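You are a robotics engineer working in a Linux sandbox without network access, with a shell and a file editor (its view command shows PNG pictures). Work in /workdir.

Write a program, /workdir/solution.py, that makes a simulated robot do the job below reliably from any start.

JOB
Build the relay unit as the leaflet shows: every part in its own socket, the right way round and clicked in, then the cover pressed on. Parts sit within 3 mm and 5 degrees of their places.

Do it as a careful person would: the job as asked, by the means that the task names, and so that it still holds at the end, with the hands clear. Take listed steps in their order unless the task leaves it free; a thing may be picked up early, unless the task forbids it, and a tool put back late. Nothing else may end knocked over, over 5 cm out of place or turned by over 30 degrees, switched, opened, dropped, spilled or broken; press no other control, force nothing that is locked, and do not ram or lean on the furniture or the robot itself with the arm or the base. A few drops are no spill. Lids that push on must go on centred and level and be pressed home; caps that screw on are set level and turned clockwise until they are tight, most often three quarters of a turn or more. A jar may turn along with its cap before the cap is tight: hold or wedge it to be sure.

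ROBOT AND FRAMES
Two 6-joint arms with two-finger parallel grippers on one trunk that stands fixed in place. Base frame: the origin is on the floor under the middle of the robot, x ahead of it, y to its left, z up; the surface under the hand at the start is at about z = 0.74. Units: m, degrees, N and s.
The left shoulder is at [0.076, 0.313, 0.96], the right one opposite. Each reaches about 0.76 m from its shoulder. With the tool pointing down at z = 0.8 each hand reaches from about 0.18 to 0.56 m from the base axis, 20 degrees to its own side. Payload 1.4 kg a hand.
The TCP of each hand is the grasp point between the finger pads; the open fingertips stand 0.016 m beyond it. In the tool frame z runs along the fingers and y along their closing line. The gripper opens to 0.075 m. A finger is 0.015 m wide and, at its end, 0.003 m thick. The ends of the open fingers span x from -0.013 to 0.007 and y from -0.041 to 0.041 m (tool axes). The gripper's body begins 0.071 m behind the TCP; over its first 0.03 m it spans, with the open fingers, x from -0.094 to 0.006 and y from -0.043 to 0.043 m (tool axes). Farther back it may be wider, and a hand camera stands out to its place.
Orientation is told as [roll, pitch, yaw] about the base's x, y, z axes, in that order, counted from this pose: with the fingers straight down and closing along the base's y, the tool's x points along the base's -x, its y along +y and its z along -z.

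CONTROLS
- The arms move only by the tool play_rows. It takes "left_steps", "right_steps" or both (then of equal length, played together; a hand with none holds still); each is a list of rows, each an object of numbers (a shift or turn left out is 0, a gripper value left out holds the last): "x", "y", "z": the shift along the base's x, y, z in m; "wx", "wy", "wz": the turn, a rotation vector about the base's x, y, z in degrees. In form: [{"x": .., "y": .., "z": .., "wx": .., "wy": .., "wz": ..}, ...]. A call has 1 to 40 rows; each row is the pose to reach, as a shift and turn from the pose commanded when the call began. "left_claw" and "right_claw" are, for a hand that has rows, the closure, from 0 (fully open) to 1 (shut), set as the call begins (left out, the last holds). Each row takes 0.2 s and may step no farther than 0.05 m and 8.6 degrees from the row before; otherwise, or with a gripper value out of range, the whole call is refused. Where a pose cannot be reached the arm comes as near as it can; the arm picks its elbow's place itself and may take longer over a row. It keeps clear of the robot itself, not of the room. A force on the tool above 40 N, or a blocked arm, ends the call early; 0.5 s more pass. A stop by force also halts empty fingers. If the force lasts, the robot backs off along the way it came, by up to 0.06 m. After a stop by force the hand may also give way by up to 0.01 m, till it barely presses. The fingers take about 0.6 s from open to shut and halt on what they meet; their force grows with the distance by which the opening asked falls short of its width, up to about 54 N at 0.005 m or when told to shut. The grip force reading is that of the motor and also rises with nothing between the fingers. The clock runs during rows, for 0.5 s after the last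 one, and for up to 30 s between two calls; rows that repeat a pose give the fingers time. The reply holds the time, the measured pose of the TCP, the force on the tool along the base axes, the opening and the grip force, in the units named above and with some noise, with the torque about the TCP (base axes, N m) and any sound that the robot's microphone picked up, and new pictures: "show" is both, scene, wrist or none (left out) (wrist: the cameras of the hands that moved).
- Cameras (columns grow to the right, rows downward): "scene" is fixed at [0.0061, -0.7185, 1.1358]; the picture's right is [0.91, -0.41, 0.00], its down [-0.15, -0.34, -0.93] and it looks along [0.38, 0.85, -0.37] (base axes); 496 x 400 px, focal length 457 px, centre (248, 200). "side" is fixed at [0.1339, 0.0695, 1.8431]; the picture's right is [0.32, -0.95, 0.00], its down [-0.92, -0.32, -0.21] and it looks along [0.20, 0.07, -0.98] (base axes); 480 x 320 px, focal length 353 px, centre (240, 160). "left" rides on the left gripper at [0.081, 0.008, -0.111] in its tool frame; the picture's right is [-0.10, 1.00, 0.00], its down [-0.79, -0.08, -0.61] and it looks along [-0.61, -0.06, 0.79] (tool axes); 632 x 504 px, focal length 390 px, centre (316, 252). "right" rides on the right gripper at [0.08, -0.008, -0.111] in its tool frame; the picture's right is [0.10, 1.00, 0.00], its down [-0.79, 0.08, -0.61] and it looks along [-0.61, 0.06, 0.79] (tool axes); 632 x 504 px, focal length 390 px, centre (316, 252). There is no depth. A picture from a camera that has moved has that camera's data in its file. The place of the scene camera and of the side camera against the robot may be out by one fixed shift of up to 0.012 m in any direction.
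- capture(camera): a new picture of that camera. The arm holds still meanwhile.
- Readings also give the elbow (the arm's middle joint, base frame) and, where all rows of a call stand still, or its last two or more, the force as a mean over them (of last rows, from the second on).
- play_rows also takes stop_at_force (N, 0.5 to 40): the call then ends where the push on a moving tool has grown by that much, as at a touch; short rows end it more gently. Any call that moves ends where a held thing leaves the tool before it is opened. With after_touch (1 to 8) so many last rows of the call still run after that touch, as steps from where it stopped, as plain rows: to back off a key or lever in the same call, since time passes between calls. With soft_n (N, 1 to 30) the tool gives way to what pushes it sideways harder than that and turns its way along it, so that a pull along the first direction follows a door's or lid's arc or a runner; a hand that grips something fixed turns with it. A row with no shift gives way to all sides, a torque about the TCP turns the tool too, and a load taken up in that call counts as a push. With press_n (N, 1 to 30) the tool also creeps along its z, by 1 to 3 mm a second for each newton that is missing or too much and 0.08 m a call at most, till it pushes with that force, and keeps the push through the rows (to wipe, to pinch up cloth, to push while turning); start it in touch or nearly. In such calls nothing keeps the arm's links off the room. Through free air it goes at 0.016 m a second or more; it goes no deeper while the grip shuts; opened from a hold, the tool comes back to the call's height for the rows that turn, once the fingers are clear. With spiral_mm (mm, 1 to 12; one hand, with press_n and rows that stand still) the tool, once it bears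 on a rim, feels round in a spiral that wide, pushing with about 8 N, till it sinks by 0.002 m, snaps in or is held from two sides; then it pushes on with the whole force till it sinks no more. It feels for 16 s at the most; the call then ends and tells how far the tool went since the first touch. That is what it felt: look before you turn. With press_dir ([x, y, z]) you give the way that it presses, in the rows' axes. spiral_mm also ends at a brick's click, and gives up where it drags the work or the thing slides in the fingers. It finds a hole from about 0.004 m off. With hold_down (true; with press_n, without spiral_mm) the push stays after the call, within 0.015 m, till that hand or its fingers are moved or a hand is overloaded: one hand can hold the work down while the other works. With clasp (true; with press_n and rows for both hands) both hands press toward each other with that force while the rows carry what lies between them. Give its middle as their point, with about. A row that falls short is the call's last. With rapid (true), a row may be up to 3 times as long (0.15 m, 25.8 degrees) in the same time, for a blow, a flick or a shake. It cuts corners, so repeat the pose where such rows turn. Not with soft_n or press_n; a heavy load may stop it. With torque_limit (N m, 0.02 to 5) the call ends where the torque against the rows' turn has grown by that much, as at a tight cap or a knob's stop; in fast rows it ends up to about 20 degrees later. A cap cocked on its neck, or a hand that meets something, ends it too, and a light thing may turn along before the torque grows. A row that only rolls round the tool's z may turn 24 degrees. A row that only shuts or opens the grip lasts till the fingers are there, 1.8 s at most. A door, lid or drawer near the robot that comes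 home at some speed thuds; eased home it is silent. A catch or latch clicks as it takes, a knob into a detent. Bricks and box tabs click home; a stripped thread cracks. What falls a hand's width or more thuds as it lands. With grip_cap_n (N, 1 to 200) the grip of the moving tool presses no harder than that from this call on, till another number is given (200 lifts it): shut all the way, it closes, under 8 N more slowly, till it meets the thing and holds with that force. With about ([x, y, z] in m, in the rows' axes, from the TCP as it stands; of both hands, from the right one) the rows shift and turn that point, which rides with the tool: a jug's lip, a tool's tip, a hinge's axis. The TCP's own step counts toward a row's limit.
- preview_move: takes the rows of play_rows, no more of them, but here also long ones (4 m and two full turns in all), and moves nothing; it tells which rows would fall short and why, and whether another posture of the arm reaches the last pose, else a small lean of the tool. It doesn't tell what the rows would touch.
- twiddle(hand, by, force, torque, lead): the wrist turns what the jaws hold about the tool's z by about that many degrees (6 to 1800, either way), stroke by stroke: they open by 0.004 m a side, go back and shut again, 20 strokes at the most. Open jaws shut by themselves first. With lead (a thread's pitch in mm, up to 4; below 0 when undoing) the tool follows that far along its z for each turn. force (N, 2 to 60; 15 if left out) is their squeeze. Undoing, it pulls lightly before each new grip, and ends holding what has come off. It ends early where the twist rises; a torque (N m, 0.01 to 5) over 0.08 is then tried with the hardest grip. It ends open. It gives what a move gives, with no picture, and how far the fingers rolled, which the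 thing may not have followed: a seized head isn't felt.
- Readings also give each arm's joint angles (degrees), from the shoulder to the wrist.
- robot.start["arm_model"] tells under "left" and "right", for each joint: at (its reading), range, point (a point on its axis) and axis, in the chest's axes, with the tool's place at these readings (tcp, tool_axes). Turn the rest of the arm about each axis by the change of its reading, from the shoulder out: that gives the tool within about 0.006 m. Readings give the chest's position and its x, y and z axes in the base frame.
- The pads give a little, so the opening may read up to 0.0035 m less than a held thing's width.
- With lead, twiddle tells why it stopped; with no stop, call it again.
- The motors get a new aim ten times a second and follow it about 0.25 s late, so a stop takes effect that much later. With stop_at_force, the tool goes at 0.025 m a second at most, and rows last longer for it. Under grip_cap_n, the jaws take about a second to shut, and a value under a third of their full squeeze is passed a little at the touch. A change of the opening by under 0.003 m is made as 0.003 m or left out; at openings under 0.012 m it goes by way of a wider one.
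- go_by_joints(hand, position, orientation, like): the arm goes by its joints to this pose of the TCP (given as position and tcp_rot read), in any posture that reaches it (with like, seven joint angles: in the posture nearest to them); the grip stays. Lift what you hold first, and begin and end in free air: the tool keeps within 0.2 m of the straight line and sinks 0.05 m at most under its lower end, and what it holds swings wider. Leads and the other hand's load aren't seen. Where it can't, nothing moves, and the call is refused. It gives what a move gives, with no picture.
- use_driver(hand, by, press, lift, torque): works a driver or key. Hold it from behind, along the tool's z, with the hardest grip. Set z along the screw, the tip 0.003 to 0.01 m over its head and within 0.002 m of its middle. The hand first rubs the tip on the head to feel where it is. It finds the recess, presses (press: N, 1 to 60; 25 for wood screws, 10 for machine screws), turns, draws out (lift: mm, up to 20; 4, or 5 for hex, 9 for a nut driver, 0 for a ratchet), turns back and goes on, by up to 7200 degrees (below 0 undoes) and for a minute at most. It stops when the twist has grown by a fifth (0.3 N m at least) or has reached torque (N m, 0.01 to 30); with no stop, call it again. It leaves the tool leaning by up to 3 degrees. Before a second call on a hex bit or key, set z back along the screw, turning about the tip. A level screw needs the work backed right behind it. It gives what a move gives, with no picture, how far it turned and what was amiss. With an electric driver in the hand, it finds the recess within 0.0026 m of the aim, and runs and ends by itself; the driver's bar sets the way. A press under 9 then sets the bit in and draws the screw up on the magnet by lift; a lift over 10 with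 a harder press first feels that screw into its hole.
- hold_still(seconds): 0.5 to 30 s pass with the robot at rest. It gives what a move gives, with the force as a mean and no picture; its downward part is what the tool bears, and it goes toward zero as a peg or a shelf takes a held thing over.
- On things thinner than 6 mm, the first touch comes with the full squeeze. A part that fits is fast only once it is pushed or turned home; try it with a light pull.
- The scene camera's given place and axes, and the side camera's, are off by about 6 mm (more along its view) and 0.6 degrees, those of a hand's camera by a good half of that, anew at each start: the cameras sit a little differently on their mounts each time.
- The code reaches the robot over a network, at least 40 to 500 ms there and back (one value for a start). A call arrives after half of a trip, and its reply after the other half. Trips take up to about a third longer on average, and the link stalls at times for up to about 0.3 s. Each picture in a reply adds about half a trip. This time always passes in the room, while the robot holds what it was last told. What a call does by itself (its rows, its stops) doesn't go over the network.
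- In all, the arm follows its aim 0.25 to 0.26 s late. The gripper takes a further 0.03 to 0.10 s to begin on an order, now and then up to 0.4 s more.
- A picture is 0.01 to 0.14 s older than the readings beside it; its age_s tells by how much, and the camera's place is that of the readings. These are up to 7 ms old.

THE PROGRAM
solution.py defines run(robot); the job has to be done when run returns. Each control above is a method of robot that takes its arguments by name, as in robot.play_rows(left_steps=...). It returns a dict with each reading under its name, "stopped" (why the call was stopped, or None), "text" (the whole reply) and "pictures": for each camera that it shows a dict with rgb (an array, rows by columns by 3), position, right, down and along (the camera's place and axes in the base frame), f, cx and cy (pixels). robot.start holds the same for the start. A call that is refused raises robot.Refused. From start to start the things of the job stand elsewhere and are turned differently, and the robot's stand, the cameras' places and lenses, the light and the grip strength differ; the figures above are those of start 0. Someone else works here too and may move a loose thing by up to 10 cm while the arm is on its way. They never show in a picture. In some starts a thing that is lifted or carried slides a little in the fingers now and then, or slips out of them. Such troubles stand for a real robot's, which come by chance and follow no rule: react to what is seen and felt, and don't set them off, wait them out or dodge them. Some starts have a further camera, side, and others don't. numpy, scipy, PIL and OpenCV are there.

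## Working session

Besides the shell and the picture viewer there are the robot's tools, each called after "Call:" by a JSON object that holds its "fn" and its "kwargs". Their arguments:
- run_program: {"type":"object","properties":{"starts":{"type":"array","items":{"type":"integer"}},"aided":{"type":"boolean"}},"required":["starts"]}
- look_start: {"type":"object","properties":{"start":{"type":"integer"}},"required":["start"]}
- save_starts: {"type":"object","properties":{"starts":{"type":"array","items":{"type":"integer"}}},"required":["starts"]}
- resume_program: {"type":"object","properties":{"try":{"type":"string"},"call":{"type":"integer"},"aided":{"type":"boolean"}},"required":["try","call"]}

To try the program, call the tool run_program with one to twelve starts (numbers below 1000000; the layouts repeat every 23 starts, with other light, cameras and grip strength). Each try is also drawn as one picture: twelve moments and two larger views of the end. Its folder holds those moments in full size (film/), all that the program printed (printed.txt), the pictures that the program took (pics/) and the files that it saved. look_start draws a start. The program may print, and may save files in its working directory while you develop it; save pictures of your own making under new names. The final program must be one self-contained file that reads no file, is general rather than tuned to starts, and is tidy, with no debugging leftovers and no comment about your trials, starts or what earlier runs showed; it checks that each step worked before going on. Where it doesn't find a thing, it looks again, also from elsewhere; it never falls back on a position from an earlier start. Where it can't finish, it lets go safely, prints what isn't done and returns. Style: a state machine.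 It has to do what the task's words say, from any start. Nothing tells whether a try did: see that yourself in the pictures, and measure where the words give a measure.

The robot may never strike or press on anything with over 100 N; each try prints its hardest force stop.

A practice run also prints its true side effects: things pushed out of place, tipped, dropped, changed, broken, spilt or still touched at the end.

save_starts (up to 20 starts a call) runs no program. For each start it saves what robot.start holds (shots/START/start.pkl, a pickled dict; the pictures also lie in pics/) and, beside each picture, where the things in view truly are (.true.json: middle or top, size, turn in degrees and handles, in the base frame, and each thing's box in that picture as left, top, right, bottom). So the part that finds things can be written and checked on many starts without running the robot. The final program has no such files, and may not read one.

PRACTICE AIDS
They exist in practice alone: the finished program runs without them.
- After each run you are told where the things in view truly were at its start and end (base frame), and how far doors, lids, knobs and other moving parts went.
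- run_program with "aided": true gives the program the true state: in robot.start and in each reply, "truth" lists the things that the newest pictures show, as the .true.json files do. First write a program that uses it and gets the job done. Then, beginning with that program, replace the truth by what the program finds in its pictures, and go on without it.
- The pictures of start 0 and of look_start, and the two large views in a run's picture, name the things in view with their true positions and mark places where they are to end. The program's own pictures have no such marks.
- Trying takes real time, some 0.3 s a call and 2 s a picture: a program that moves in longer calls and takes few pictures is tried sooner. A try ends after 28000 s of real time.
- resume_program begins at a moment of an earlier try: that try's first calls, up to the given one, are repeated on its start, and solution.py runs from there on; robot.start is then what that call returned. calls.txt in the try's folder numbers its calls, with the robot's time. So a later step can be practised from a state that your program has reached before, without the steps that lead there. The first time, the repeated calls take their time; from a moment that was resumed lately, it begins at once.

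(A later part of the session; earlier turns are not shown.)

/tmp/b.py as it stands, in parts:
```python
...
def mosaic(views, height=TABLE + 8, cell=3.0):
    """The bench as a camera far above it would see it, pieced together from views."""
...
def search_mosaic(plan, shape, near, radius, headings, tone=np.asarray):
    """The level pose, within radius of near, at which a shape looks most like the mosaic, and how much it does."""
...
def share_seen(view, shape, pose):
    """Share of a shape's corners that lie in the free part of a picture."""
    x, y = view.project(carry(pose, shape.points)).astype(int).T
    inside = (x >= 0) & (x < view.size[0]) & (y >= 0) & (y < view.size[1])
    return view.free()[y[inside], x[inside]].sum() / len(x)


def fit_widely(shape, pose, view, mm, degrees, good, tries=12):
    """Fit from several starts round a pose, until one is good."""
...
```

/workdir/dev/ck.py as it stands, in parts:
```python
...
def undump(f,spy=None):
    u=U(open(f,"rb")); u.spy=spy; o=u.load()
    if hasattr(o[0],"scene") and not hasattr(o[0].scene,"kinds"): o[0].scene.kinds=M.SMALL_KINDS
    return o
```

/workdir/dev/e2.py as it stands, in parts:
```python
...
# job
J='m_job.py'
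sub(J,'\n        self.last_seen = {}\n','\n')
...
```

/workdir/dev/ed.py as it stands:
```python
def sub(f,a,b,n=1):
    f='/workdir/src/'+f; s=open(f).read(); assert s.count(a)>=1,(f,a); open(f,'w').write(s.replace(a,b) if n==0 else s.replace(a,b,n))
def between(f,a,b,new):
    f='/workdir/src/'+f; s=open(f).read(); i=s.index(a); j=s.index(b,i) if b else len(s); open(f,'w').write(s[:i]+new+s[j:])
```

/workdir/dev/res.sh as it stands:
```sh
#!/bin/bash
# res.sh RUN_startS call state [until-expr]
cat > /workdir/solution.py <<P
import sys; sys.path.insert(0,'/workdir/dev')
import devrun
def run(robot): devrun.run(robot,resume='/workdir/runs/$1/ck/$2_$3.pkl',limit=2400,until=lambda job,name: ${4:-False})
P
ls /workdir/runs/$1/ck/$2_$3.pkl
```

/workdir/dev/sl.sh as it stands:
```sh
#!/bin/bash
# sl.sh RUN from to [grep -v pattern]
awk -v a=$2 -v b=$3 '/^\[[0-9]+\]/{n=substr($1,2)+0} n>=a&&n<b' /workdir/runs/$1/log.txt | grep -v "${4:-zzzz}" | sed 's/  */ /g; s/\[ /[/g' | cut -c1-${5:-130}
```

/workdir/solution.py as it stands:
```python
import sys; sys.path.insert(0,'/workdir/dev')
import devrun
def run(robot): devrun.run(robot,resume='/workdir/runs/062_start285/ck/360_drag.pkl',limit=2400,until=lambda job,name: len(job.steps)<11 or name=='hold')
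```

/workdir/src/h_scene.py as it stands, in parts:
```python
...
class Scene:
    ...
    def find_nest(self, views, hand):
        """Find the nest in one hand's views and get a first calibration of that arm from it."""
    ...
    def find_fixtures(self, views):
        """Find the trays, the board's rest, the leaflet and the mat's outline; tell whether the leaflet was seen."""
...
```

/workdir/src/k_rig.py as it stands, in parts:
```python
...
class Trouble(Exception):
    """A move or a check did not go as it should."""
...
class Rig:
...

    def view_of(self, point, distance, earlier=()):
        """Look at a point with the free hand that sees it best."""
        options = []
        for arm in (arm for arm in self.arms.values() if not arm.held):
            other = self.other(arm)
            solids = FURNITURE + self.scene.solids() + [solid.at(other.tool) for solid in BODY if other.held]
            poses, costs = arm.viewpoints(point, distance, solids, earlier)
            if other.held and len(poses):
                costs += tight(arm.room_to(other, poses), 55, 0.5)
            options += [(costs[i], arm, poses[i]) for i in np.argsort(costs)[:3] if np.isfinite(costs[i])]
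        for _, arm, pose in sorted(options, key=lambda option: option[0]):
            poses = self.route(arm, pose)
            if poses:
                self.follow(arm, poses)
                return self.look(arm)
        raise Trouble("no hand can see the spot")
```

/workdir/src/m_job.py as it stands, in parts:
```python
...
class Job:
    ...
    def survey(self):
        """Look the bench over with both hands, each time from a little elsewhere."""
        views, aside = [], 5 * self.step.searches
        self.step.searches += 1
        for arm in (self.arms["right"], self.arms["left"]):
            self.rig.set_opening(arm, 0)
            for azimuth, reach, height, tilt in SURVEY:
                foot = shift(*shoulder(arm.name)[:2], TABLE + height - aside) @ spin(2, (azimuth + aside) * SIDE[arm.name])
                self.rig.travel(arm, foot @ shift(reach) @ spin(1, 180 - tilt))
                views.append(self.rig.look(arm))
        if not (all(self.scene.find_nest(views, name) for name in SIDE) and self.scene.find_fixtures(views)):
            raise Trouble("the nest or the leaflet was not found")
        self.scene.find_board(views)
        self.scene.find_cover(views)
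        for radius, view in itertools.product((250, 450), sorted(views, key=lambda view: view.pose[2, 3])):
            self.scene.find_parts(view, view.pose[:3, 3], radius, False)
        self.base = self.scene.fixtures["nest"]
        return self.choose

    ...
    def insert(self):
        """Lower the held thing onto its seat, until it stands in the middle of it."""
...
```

Call:
{"fn": "run_program", "kwargs": {"starts": [288], "aided": true}}

```text
start 288: the program ran to its end; ended at 41 s after 32 calls; force stops 0; side effects: none; picture: runs/063_start288/film.png
truly, at the start (base frame, m): relay board middle [0.247, 0.501, 0.768], turned 117.0 degrees; orange relay middle [0.518, 0.605, 0.746], turned 86.0 degrees; red fuse middle [0.545, -0.283, 0.742], turned -104.0 degrees; terminal block middle [0.411, -0.287, 0.747], turned -76.0 degrees; blue relay middle [0.557, 0.413, 0.754], turned -34.0 degrees; yellow fuse middle [0.325, -0.264, 0.742], turned -80.0 degrees; terminal block middle [0.616, -0.145, 0.747], turned 139.0 degrees; blue relay middle [0.317, 0.255, 0.746], turned 168.0 degrees; blue fuse middle [0.508, -0.034, 0.75], turned -106.0 degrees; terminal block middle [0.232, -0.153, 0.747], turned -6.0 degrees; orange relay middle [0.465, 0.556, 0.746], turned 42.0 degrees; green fuse middle [0.303, 0.124, 0.742], turned 65.0 degrees; terminal block middle [0.456, 0.018, 0.747], turned 168.0 degrees; radio module middle [0.433, 0.47, 0.756], turned 157.0 degrees; heat sink middle [0.619, 0.459, 0.75], turned 49.0 degrees; clear cover middle [0.325, -0.126, 0.763], turned -87.0 degrees
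truly, at the end (base frame, m): relay board middle [0.247, 0.501, 0.768], turned 117.0 degrees; orange relay middle [0.518, 0.605, 0.746], turned 86.0 degrees; red fuse middle [0.545, -0.283, 0.742], turned -104.0 degrees; terminal block middle [0.411, -0.287, 0.747], turned -76.0 degrees; blue relay middle [0.557, 0.413, 0.754], turned -34.0 degrees; yellow fuse middle [0.325, -0.264, 0.742], turned -80.0 degrees; terminal block middle [0.616, -0.145, 0.747], turned 139.0 degrees; blue relay middle [0.317, 0.255, 0.746], turned 168.0 degrees; terminal block middle [0.232, -0.153, 0.747], turned -6.0 degrees; orange relay middle [0.465, 0.556, 0.746], turned 42.0 degrees; green fuse middle [0.303, 0.124, 0.742], turned 65.0 degrees; terminal block middle [0.456, 0.018, 0.747], turned 168.0 degrees; radio module middle [0.433, 0.47, 0.756], turned 157.0 degrees; heat sink middle [0.619, 0.459, 0.75], turned 49.0 degrees; clear cover middle [0.325, -0.126, 0.763], turned -87.0 degrees; board rest middle [0.303, 0.465, 0.748], turned -78.0 degrees
calls 32 troubles 1 left 16 21s
```

```bash
cd /workdir; cat runs/063*/log.txt; ls runs/063*/; cat > /tmp/t.py <<'E'
import sys,os; sys.path.insert(0,'/tmp'); from d import *
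for hand in ('left','right'):
    f=f'runs/063_start288/views_{hand}.pkl'
    if not os.path.exists(f): continue
    self,views=ck.undump(f)
    own, known = [view for view in views if view.hand == hand], self.fixtures.get("nest")
    near, radius = (known.pose[:3, 3], 70) if known else ((480, 40, TABLE), 200)
    hints = [(*search_mosaic(mosaic([view]), NEST.shape, near, radius, range(-106, -73, 4)), view) for view in own]
    for pose, sc, view in hints:
        fit = fit_widely(NEST.shape, pose, view, 8, 2, 0.8, 8)
        print(hand,view.number,'%.2f'%sc,pose[:3,3],'q %.2f share %.2f'%(fit.quality,share_seen(view,NEST.shape,fit.pose)),fit.pose[:3,3])
E
python /tmp/t.py; dev/res.sh 062_start285 360 drag "len(job.steps)<11 or name=='hold'"
```

```text
[0] 1s survey board
TROUBLE 32 survey the nest or the leaflet was not found
calls.txt
ck
film
film.png
log.txt
pics
printed.txt
solution.py
trace.pkl
views_left.pkl
views_right.pkl
left 20 0.40 [459.  145.1 740. ] q 0.76 share 0.41 [453.4 140.5 735.4]
left 22 0.73 [435.  142.1 740. ] q 0.80 share 0.86 [433.3 145.9 741.3]
left 24 0.78 [426.  154.1 740. ] q 0.84 share 0.86 [425.8 156.4 735.7]
left 26 0.72 [ 495.  -110.1  740. ] q 0.68 share 0.88 [ 508.4 -125.8  709.9]
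left 28 0.57 [486.  142.1 740. ] q 0.61 share 0.52 [414.1 174.3 797.4]
left 30 0.30 [681.2  82.  740. ] q 0.46 share 0.25 [686.9  95.2 773.2]
left 32 0.71 [444.  145.1 740. ] q 0.66 share 0.85 [449.9 140.6 723.7]
right 4 0.00 [503.9 219.3 739.9] q 0.00 share 0.00 [503.9 219.3 739.9]
right 6 0.25 [419.9 135.2 739.9] q 0.80 share 0.24 [405.3 154.8 749.7]
right 8 0.17 [437.9 132.2 739.9] q 0.52 share 0.14 [447.4 140.2 693.4]
right 10 0.65 [422.9 150.2 739.9] q 0.66 share 0.86 [419.  156.6 728.7]
right 12 0.11 [455.9 144.2 739.9] q 0.00 share 0.02 [455.9 144.2 739.9]
right 14 0.00 [503.9 219.3 739.9] q 0.00 share 0.00 [503.9 219.3 739.9]
right 16 0.08 [491.9 138.2 739.9] q 0.00 share 0.00 [491.9 138.2 739.9]
/workdir/runs/062_start285/ck/360_drag.pkl
```

Call:
{"fn": "resume_program", "kwargs": {"try": "062_start285", "call": 360, "aided": true}}

```text
start 285: the program ran to its end; ended at 917 s after 114 calls; force stops 0; side effects: ru fuse0 is still touched; picture: runs/064_start285/film.png
truly, at the start (base frame, m): relay board middle [0.36, 0.32, 0.766], turned 175.0 degrees; orange relay middle [0.756, 0.422, 0.746], turned 103.0 degrees; red fuse middle [0.747, -0.31, 0.742], turned 60.0 degrees; terminal block middle [0.357, -0.067, 0.747], turned 33.0 degrees; blue relay middle [0.612, 0.296, 0.754], turned 166.0 degrees; yellow fuse middle [0.396, -0.13, 0.742], turned 127.0 degrees; terminal block middle [0.545, -0.253, 0.755], turned 90.0 degrees; blue relay middle [0.639, 0.219, 0.754], turned -158.0 degrees; blue fuse middle [0.702, -0.244, 0.742], turned 72.0 degrees; terminal block middle [0.673, -0.348, 0.747], turned 169.0 degrees; orange relay middle [0.516, 0.323, 0.751], turned 161.0 degrees; green fuse middle [0.534, -0.173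, 0.75], turned -134.0 degrees; terminal block middle [0.521, -0.095, 0.748], turned 170.0 degrees; radio module middle [0.687, 0.337, 0.748], turned -170.0 degrees; heat sink middle [0.362, 0.15, 0.75], turned 163.0 degrees; clear cover middle [0.383, -0.301, 0.763], turned -79.0 degrees
truly, at the end (base frame, m): relay board middle [0.534, 0.05, 0.775], turned -90.0 degrees; orange relay middle [0.534, -0.022, 0.781], turned -89.0 degrees; red fuse middle [0.639, -0.376, 0.765], turned 106.0 degrees; terminal block middle [0.357, -0.067, 0.747], turned 33.0 degrees; blue relay middle [0.534, 0.091, 0.78], turned -90.0 degrees; yellow fuse middle [0.396, -0.13, 0.742], turned 127.0 degrees; terminal block middle [0.545, -0.253, 0.755], turned 90.0 degrees; blue relay middle [0.534, 0.009, 0.78], turned -90.0 degrees; blue fuse middle [0.702, -0.244, 0.742], turned 72.0 degrees; terminal block middle [0.673, -0.348, 0.747], turned 169.0 degrees; orange relay middle [0.534, 0.122, 0.78], turned -90.0 degrees; green fuse middle [0.534, -0.173, 0.75], turned -134.0 degrees; terminal block middle [0.521, -0.095, 0.748], turned 170.0 degrees; radio module middle [0.687, 0.337, 0.748], turned -170.0 degrees; heat sink middle [0.362, 0.15, 0.75], turned 163.0 degrees; clear cover middle [0.383, -0.301, 0.763], turned -79.0 degrees
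calls 474 troubles 0 left 11 114s
```

```bash
cd /workdir; grep -E 'drag|stroke' runs/064*/log.txt | sed 's/  */ /g' | cut -c1-130 | head -40
```

```text
[360] 0s drag red fuse
 drag right tilt 61.00 [-38.6 10.4 0. ] [17.9 -4.8 2.6] [ -1.5 83.3 26. -6.6 -12.1 85.6] 0 2.97
 stroke [ 1.5 -0.5 -0. ] [ 1.2 -0.4 0. ] 745.98 61.39 [-1.9 -0.3 3.9]
 stroke [-6.6 -0.6 -0. ] [-4.1 -0.9 0. ] 752.40 63.26 [ 4.7 -0.2 -2.3]
 dragged [ 4.4 0.1 -1.7] [-1.9 2.7 5.4]
[378] 25s drag red fuse
 drag right tilt 61.00 [-34.6 20. 0. ] [10.6 -4.6 2.6] [ 3.2 83.4 26.5 -7.4 -3.2 -79.4] 0 3.67
 stroke [ 0.4 -0.4 -0. ] [ 0.3 -0.3 0. ] 746.78 61.56 [ 0.1 -0.2 3.3]
 stroke [-1.8 -0.3 -0. ] [-1.1 -0.5 0. ] 746.60 61.76 [ 3.3 -1.3 2.4]
 stroke [ 0.1 -0.9 -0. ] [-1. -1.3 0. ] 746.32 61.87 [ 6.7 -0.5 1.6]
 stroke [ 0. -0.9 -0. ] [-1. -2. 0.] 745.85 61.78 [ 2.7 -1.7 1.6]
 stroke [-0.3 0.1 -0. ] [-1.2 -1.9 0. ] 745.44 61.78 [ 3.2 -0.6 1.5]
 stroke [-0.7 0.5 0. ] [-1.8 -1.5 0. ] 745.04 61.75 [-2.4 -2.1 5.4]
 dragged [-1.2 -0.6 0.4] [-33.3 19. 1.3]
[400] 54s drag red fuse
 drag right tilt 49.00 [-34.6 -20. 0. ] [17.8 9.8 1.6] [ 2.6 73.8 46.4 3.7 10.3 -100.1] 0 0.72
 stroke [ 1.2 -0.5 0. ] [ 0.9 -0.4 0. ] 742.97 48.58 [-1.9 -0.1 4.1]
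 stroke [-1.8 1.2 0. ] [-0.5 0.6 0. ] 742.99 49.20 [3.2 0.7 3.5]
 stroke [0.3 2. 0. ] [-0.3 2.2 0. ] 742.74 49.30 [2.3 1. 2.9]
 stroke [-0.8 0. 0. ] [-1. 2.2 0. ] 742.93 49.19 [7.1 1.5 0.5]
 stroke [0.8 0.3 0. ] [-0.3 2.4 0. ] 742.55 49.18 [2.7 1. 2.5]
 stroke [-0.4 -0.2 0. ] [-0.6 2.2 0. ] 742.30 48.97 [1.5 1.1 2.9]
 dragged [-2.4 0.1 0.6] [-32.6 -19.8 -0.4]
[418] 67s drag red fuse
 drag right tilt 46.00 [-34.6 -20. 0. ] [18.1 9.2 3.2] [ -0.9 68.3 52.2 8. -10.5 69.3] 0 0.95
 stroke [0.8 0.3 0. ] [0.6 0.3 0. ] 744.75 45.43 [-1.8 -0.3 6. ]
 stroke [-4.7 0. 0. ] [-3.1 0.3 0. ] 744.87 46.52 [4. 1. 2.8]
 stroke [-2.7 -0.4 0. ] [-5.2 -0. 0. ] 744.39 47.13 [4. 0.9 2.2]
 stroke [0.9 0.1 0. ] [-4.5 0.1 0. ] 744.87 47.05 [2. 0.5 0.3]
 stroke [-0.6 -1.3 0. ] [-4.9 -1. 0. ] 744.52 47.06 [3.6 1.3 2.4]
 stroke [ 0.6 -0.5 0. ] [-4.5 -1.4 0. ] 744.48 46.95 [3.6 0.9 3. ]
 dragged [-2.7 0.2 0.2] [-32.6 -17.4 -0.8]
[442] 92s drag red fuse
 drag right tilt 40.00 [ -0. -60. 0.] [ 1.3 16.8 3.9] [-0.6 63.3 55.5 15.5 -0.9 0.1] 0 0.30
 stroke [ 2.8 -0.2 0. ] [ 2.2 -0.1 0. ] 745.24 39.53 [-4.5 -0.2 3.6]
 stroke [ 2.3 -3.9 0. ] [ 4.1 -3.2 0. ] 745.81 39.12 [-2.4 3. 4.1]
 stroke [ 1.3 -5.9 0. ] [ 5.1 -7.9 0. ] 745.70 38.80 [-4.4 3.3 6. ]
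 stroke [ 0.5 -5.5 0. ] [ 5.5 -12.4 0. ] 745.48 38.69 [-11.2 3.5 7.8]
 stroke [-1. -1.2 0. ] [ 4.7 -13.4 0. ] 745.83 38.98 [-2. 3.2 4.7]
 stroke [-0.2 4.7 0. ] [ 4.6 -9.6 0. ] 745.55 38.95 [-12. 4.8 6.4]
```

```bash
cd /workdir; cat > /tmp/e.py <<'E'
from ed import *
sub('k_rig.py','''    def view_of(self, point, distance, earlier=()):''','''    def view_of(self, point, distance, earlier=(), hands=SIDE):''')
sub('k_rig.py','''for arm in self.arms.values() if not arm.held):
            other''','''for arm in self.arms.values() if not arm.held and arm.name in hands):
            other''')
sub('m_job.py','''        if not (all(self.scene.find_nest(views, name) for name in SIDE) and self.scene.find_fixtures(views)):
            raise Trouble("the nest or the leaflet was not found")
''','''        for hand in [hand for hand in SIDE if not self.scene.find_nest(views, hand)]:
            if "nest" in self.scene.fixtures:
                views.append(self.rig.view_of(self.scene.fixtures["nest"].middle, 300, hands=[hand]))
            if not self.scene.find_nest(views, hand):
                raise Trouble(f"the {hand} hand did not find the nest")
        if not self.scene.find_fixtures(views):
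            raise Trouble("the leaflet was not found")
''')
E
cd dev; PYTHONPATH=. python /tmp/e.py; cd ..; dev/sl.sh 062_start271 490 660 'held|thing|close in|meet|stroke|lifted' 125 | head -90
```

```text
[491] 942s pick green fuse
 plan left hand over 7.15 tilt 15.00 grasp 1.77 18.80 0.00
 thing green fuse 0.89 [-0.6 -0.8 -0.6 1.6 -0.1 0.2]
 thing green fuse 0.88 [0.9 -0.7 -1.5 1.7 -0.1 0.3]
 close in 14 [-2.4 -0.1 -1.1] 2.30 0.42
 thing green fuse 0.87 [0.1 -0.9 -1.2 1.7 0. -0.1]
 close in 14 [-1.3 -0.2 -0.7] 1.29 0.18
 thing green fuse 0.87 [0.2 -0.8 -1.3 1.6 -0.3 0.4]
 close in 14 [-0.3 -0.6 0. ] 0.66 0.23
 down [-0.4 0.8 0.1] 2.50
 gripped 17.50 of 18.80 off [0.4 -0.8 -0.2 -0. -0. -0.2]
 lifted [-2.5 0.4 -4.2]
[503] 952s hold green fuse
 held 0.75 [1. 0.1 -0.9 -0. -3.1 -0. ]
 plan left hand over 5.30 0.57
[504] 956s hand_over green fuse
 meet r False 288 0.77 [0.9 0.6 -4.4]
 meet l False 30 0.85 [0.4 0.7 -2.9]
 meet l True 110 0.74 [0.2 0. 0.8]
 meet r True 38 0.91 [0.7 0.3 -0.7]
 meet r False 302 0.73 [0.2 0.7 -3.7]
 meet l False 95 0.87 [0.1 0.4 -2.6]
 meet l True 110 0.75 [0.1 -0.2 1.2]
 meet r True 46 0.91 [0.6 0.3 -0.7]
 close in 22 [1.7 1.2 1.2] 2.41 1.11
 meet r False 301 0.74 [-0. 0.8 -3.6]
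 meet l False 99 0.87 [0.3 0.2 -2.6]
 meet l True 110 0.76 [0.1 -0.2 1.4]
 meet r True 46 0.90 [0.6 0.3 -0.9]
 close in 22 [0.4 -0.3 0.2] 0.49 0.27
 meet r False 316 0.76 [-0.3 0.3 -2.9]
 meet l False 111 0.85 [0.3 -0.2 -1.2]
 meet l True 63 0.79 [0.1 -0.3 0.2]
 meet r True 50 0.85 [0.4 -0.1 1.3]
 close in 0 [-0. 0.3 -0.2] 0.23 1.09
 gripped 3.80 of 4.80 off [-0.1 0.1 -0.3 1.1 -0.2 -0.2]
[522] 977s hold green fuse
 held 0.83 [1.8 0.1 -2.5 0.2 -0. -0. ]
 plan right insert 4.07 0.57
[523] 979s insert green fuse
 held 0.78 [0.2 -0.1 0. -0.2 -0. 0.1]
 thing unit 0.82 [1.1 1.7 1.1 0.3 -0. -0.1]
 held 0.78 [-0.1 -0.1 0.1 0. -0. -0. ]
 thing unit 0.80 [-0.1 0.3 0.4 0.2 -0. -0. ]
 close in 12.40 [0.1 -0.8 -1.2] 0.83 0.33
 held 0.76 [-0.1 0. 0. -0. -0. 0. ]
 thing unit 0.80 [-0.2 -0. -0.1 0. 0. 0.1]
 close in 12.40 [-0.9 0.3 0.4] 0.96 0.32
 held 0.78 [-0. 0. 0.1 -0. -0. 0. ]
 thing unit 0.80 [-0.1 -0.1 -0. -0.1 -0. -0. ]
 close in 12.40 [-0.7 0.7 -0.1] 1.00 0.14
 held 0.79 [0. 0. -0.1 -0. -0. -0. ]
 thing unit 0.80 [-0.3 -0.3 0.1 -0. -0. -0. ]
 close in 12.40 [-1. 0.6 -0.7] 1.21 0.19
 held 0.77 [-0.1 -0. 0.1 0. -0. -0. ]
 thing unit 0.80 [-0.3 -0.4 -0.2 0. 0.1 0.1]
 close in 12.40 [-0.4 0.9 0.1] 1.02 0.28
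 held 0.77 [-0. 0. -0.1 0. -0. 0. ]
 thing unit 0.80 [-0.6 -0. -0.3 0.1 -0.1 0. ]
 lowered [-0.8 -0.7 4. 0.1 0.1 -0.1] 0.84 [0.7 -0.4 2.9] 0
[537] 997s push green fuse
 held 0.77 [0. -0. -0.1 -0. -0. 0. ]
 thing unit 0.79 [0.2 -0.7 -0.7 -0.3 0.3 -0.1]
 leant [0.8 0.7 3.8 -0.4 -0. 179.9] [-2.2 -1. 8.3]
 pushed 17 [0.8 0.9 17.1] 0
 pushed 23 [1.1 0.4 22.5] 0
 pushed 29 [-0.9 0. 28.4] 0
 lifted [-2. -1.3 -6.6]
[544] 1006s hold green fuse
 held 0.69 [-0. 0. -0.5 -0.1 -0. 0. ]
 plan right insert 5.56 0.57
[545] 1013s insert green fuse
 held 0.71 [0. -0. -0.1 0. -0. -0. ]
 thing unit 0.82 [0.6 0.6 1.7 0.2 -0.2 -0.2]
 held 0.71 [0. 0. -0. -0. -0. 0.]
 thing unit 0.80 [0.6 0.3 -1. 0. 0. -0.1]
 close in 12.40 [-1. -1.3 -5.7] 1.67 0.62
 held 0.68 [-0. -0.1 0. 0.1 -0. -0. ]
 thing unit 0.80 [0.1 0.3 0.6 0. -0.1 0. ]
 close in 12.40 [0.2 0.1 -0.5] 0.24 0.26
 held 0.74 [0. -0. -0. 0. -0. 0.]
 thing unit 0.79 [-0.2 0.1 -0.4 0.1 0.1 -0. ]
 lowered [-0. 0.1 2.3 0.2 -0. 0. ] 0.07 [-0.8 -0.8 1.8] 0
[553] 1027s push green fuse
 held 0.74 [0. -0. -0. 0. -0. -0.]
 thing unit 0.78 [-0.8 -1.2 -1. -0.3 0.2 -0. ]
 leant [0.1 -0. 2.3 -0.2 0.6 180. ] [-1.8 -0.6 8.6]
 pushed 17 [1.4 0.8 17. ] 0
 pushed 23 [0.5 0.7 22.6] 0
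 pushed 29 [0.3 1.3 27.9] 0
```

```bash
cd /workdir; ls; ls dev; cat dev/stub.py; wc -l src/*.py; ls runs | tail -15
```

```text
dev
log.txt
old
pics
runs
shots
solution.py
src
start0
tools
view
__pycache__
a.txt
b.txt
bias.py
build.py
built_v1.py
built_v2.py
built_v3.py
built_v4.py
cal6_0.pkl
cal6_1.pkl
cal6_10.pkl
cal6_11.pkl
cal6_2.pkl
cal6_3.pkl
cal6_4.pkl
cal6_5.pkl
cal6_6.pkl
cal6_7.pkl
cal6_8.pkl
cal6_9.pkl
cal7_1.pkl
cal7_4.pkl
cal7_8.pkl
chk.py
ck.py
conv.py
crops.py
cv0.py
cv1.py
devrun.py
dg.sh
dl.py
drags.py
e1.py
e2.py
ed.py
errfit.py
ev.py
f.txt
finger.npy
fuses.pkl
g.pkl
gauge.py
hz.py
id_block.pkl
k0.py
kin.py
ld.py
lg.py
mfit.py
normal.py
off.py
ortho.py
par_block.json
par_board.json
par_fing.json
par_fuse.json
par_lf.json
par_lt.json
par_nest.json
par_radio.json
par_relay.json
par_rs.json
par_rt.json
parts.py
pb.pkl
pf.pkl
ph.py
pin.py
pm.py
pn.pkl
pp.pkl
pv.py
q.txt
r.txt
res.sh
s.txt
sc_0.pkl
sc_1.pkl
sc_10.pkl
sc_11.pkl
sc_2.pkl
sc_3.pkl
sc_4.pkl
sc_5.pkl
sc_6.pkl
sc_7.pkl
sc_8.pkl
sc_9.pkl
scp_0.pkl
scp_1.pkl
scp_10.pkl
scp_11.pkl
scp_2.pkl
scp_3.pkl
scp_4.pkl
scp_5.pkl
scp_6.pkl
scp_7.pkl
scp_8.pkl
scp_9.pkl
sl.sh
st.py
stiff.pkl
stops.py
stub.py
sv.py
t1.py
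t10.py
t11.py
t12.py
t13.py
t14.py
t17.py
t18.py
t19.py
t2.py
t20.py
t21.py
t22.py
t23.py
t24.py
t25.py
t26.py
t27.py
t28.py
t29.py
t3.py
t30.py
t31.py
t32.py
t33.py
t34.py
t35.py
t36.py
t37.py
t38.py
t39.py
t4.py
t40.py
t41.py
t5.py
t50.py
t51.py
t52.py
t53.py
t54.py
t55.py
t56.py
t6.py
t60.py
t7.py
t8.py
t9.py
tl.py
tr.py
trays.py
truthset.pkl
truthset.py
tt.py
x1.py
x2.py
import sys; sys.path.insert(0,'/workdir/dev')
import devrun
def run(robot): devrun.run(robot,limit=2200)
   116 src/a_base.py
   151 src/b_shape.py
   245 src/c_models.py
   278 src/d_fit.py
   174 src/e_arm.py
   135 src/f_bench.py
   180 src/g_parts.py
   378 src/h_scene.py
   231 src/i_reach.py
   422 src/j_plan.py
   198 src/k_rig.py
   182 src/l_hand.py
   539 src/m_job.py
  3229 total
061_start310
062_start267
062_start269
062_start271
062_start273
062_start275
062_start277
062_start280
062_start285
062_start286
062_start288
062_start296
062_start306
063_start288
064_start285
```

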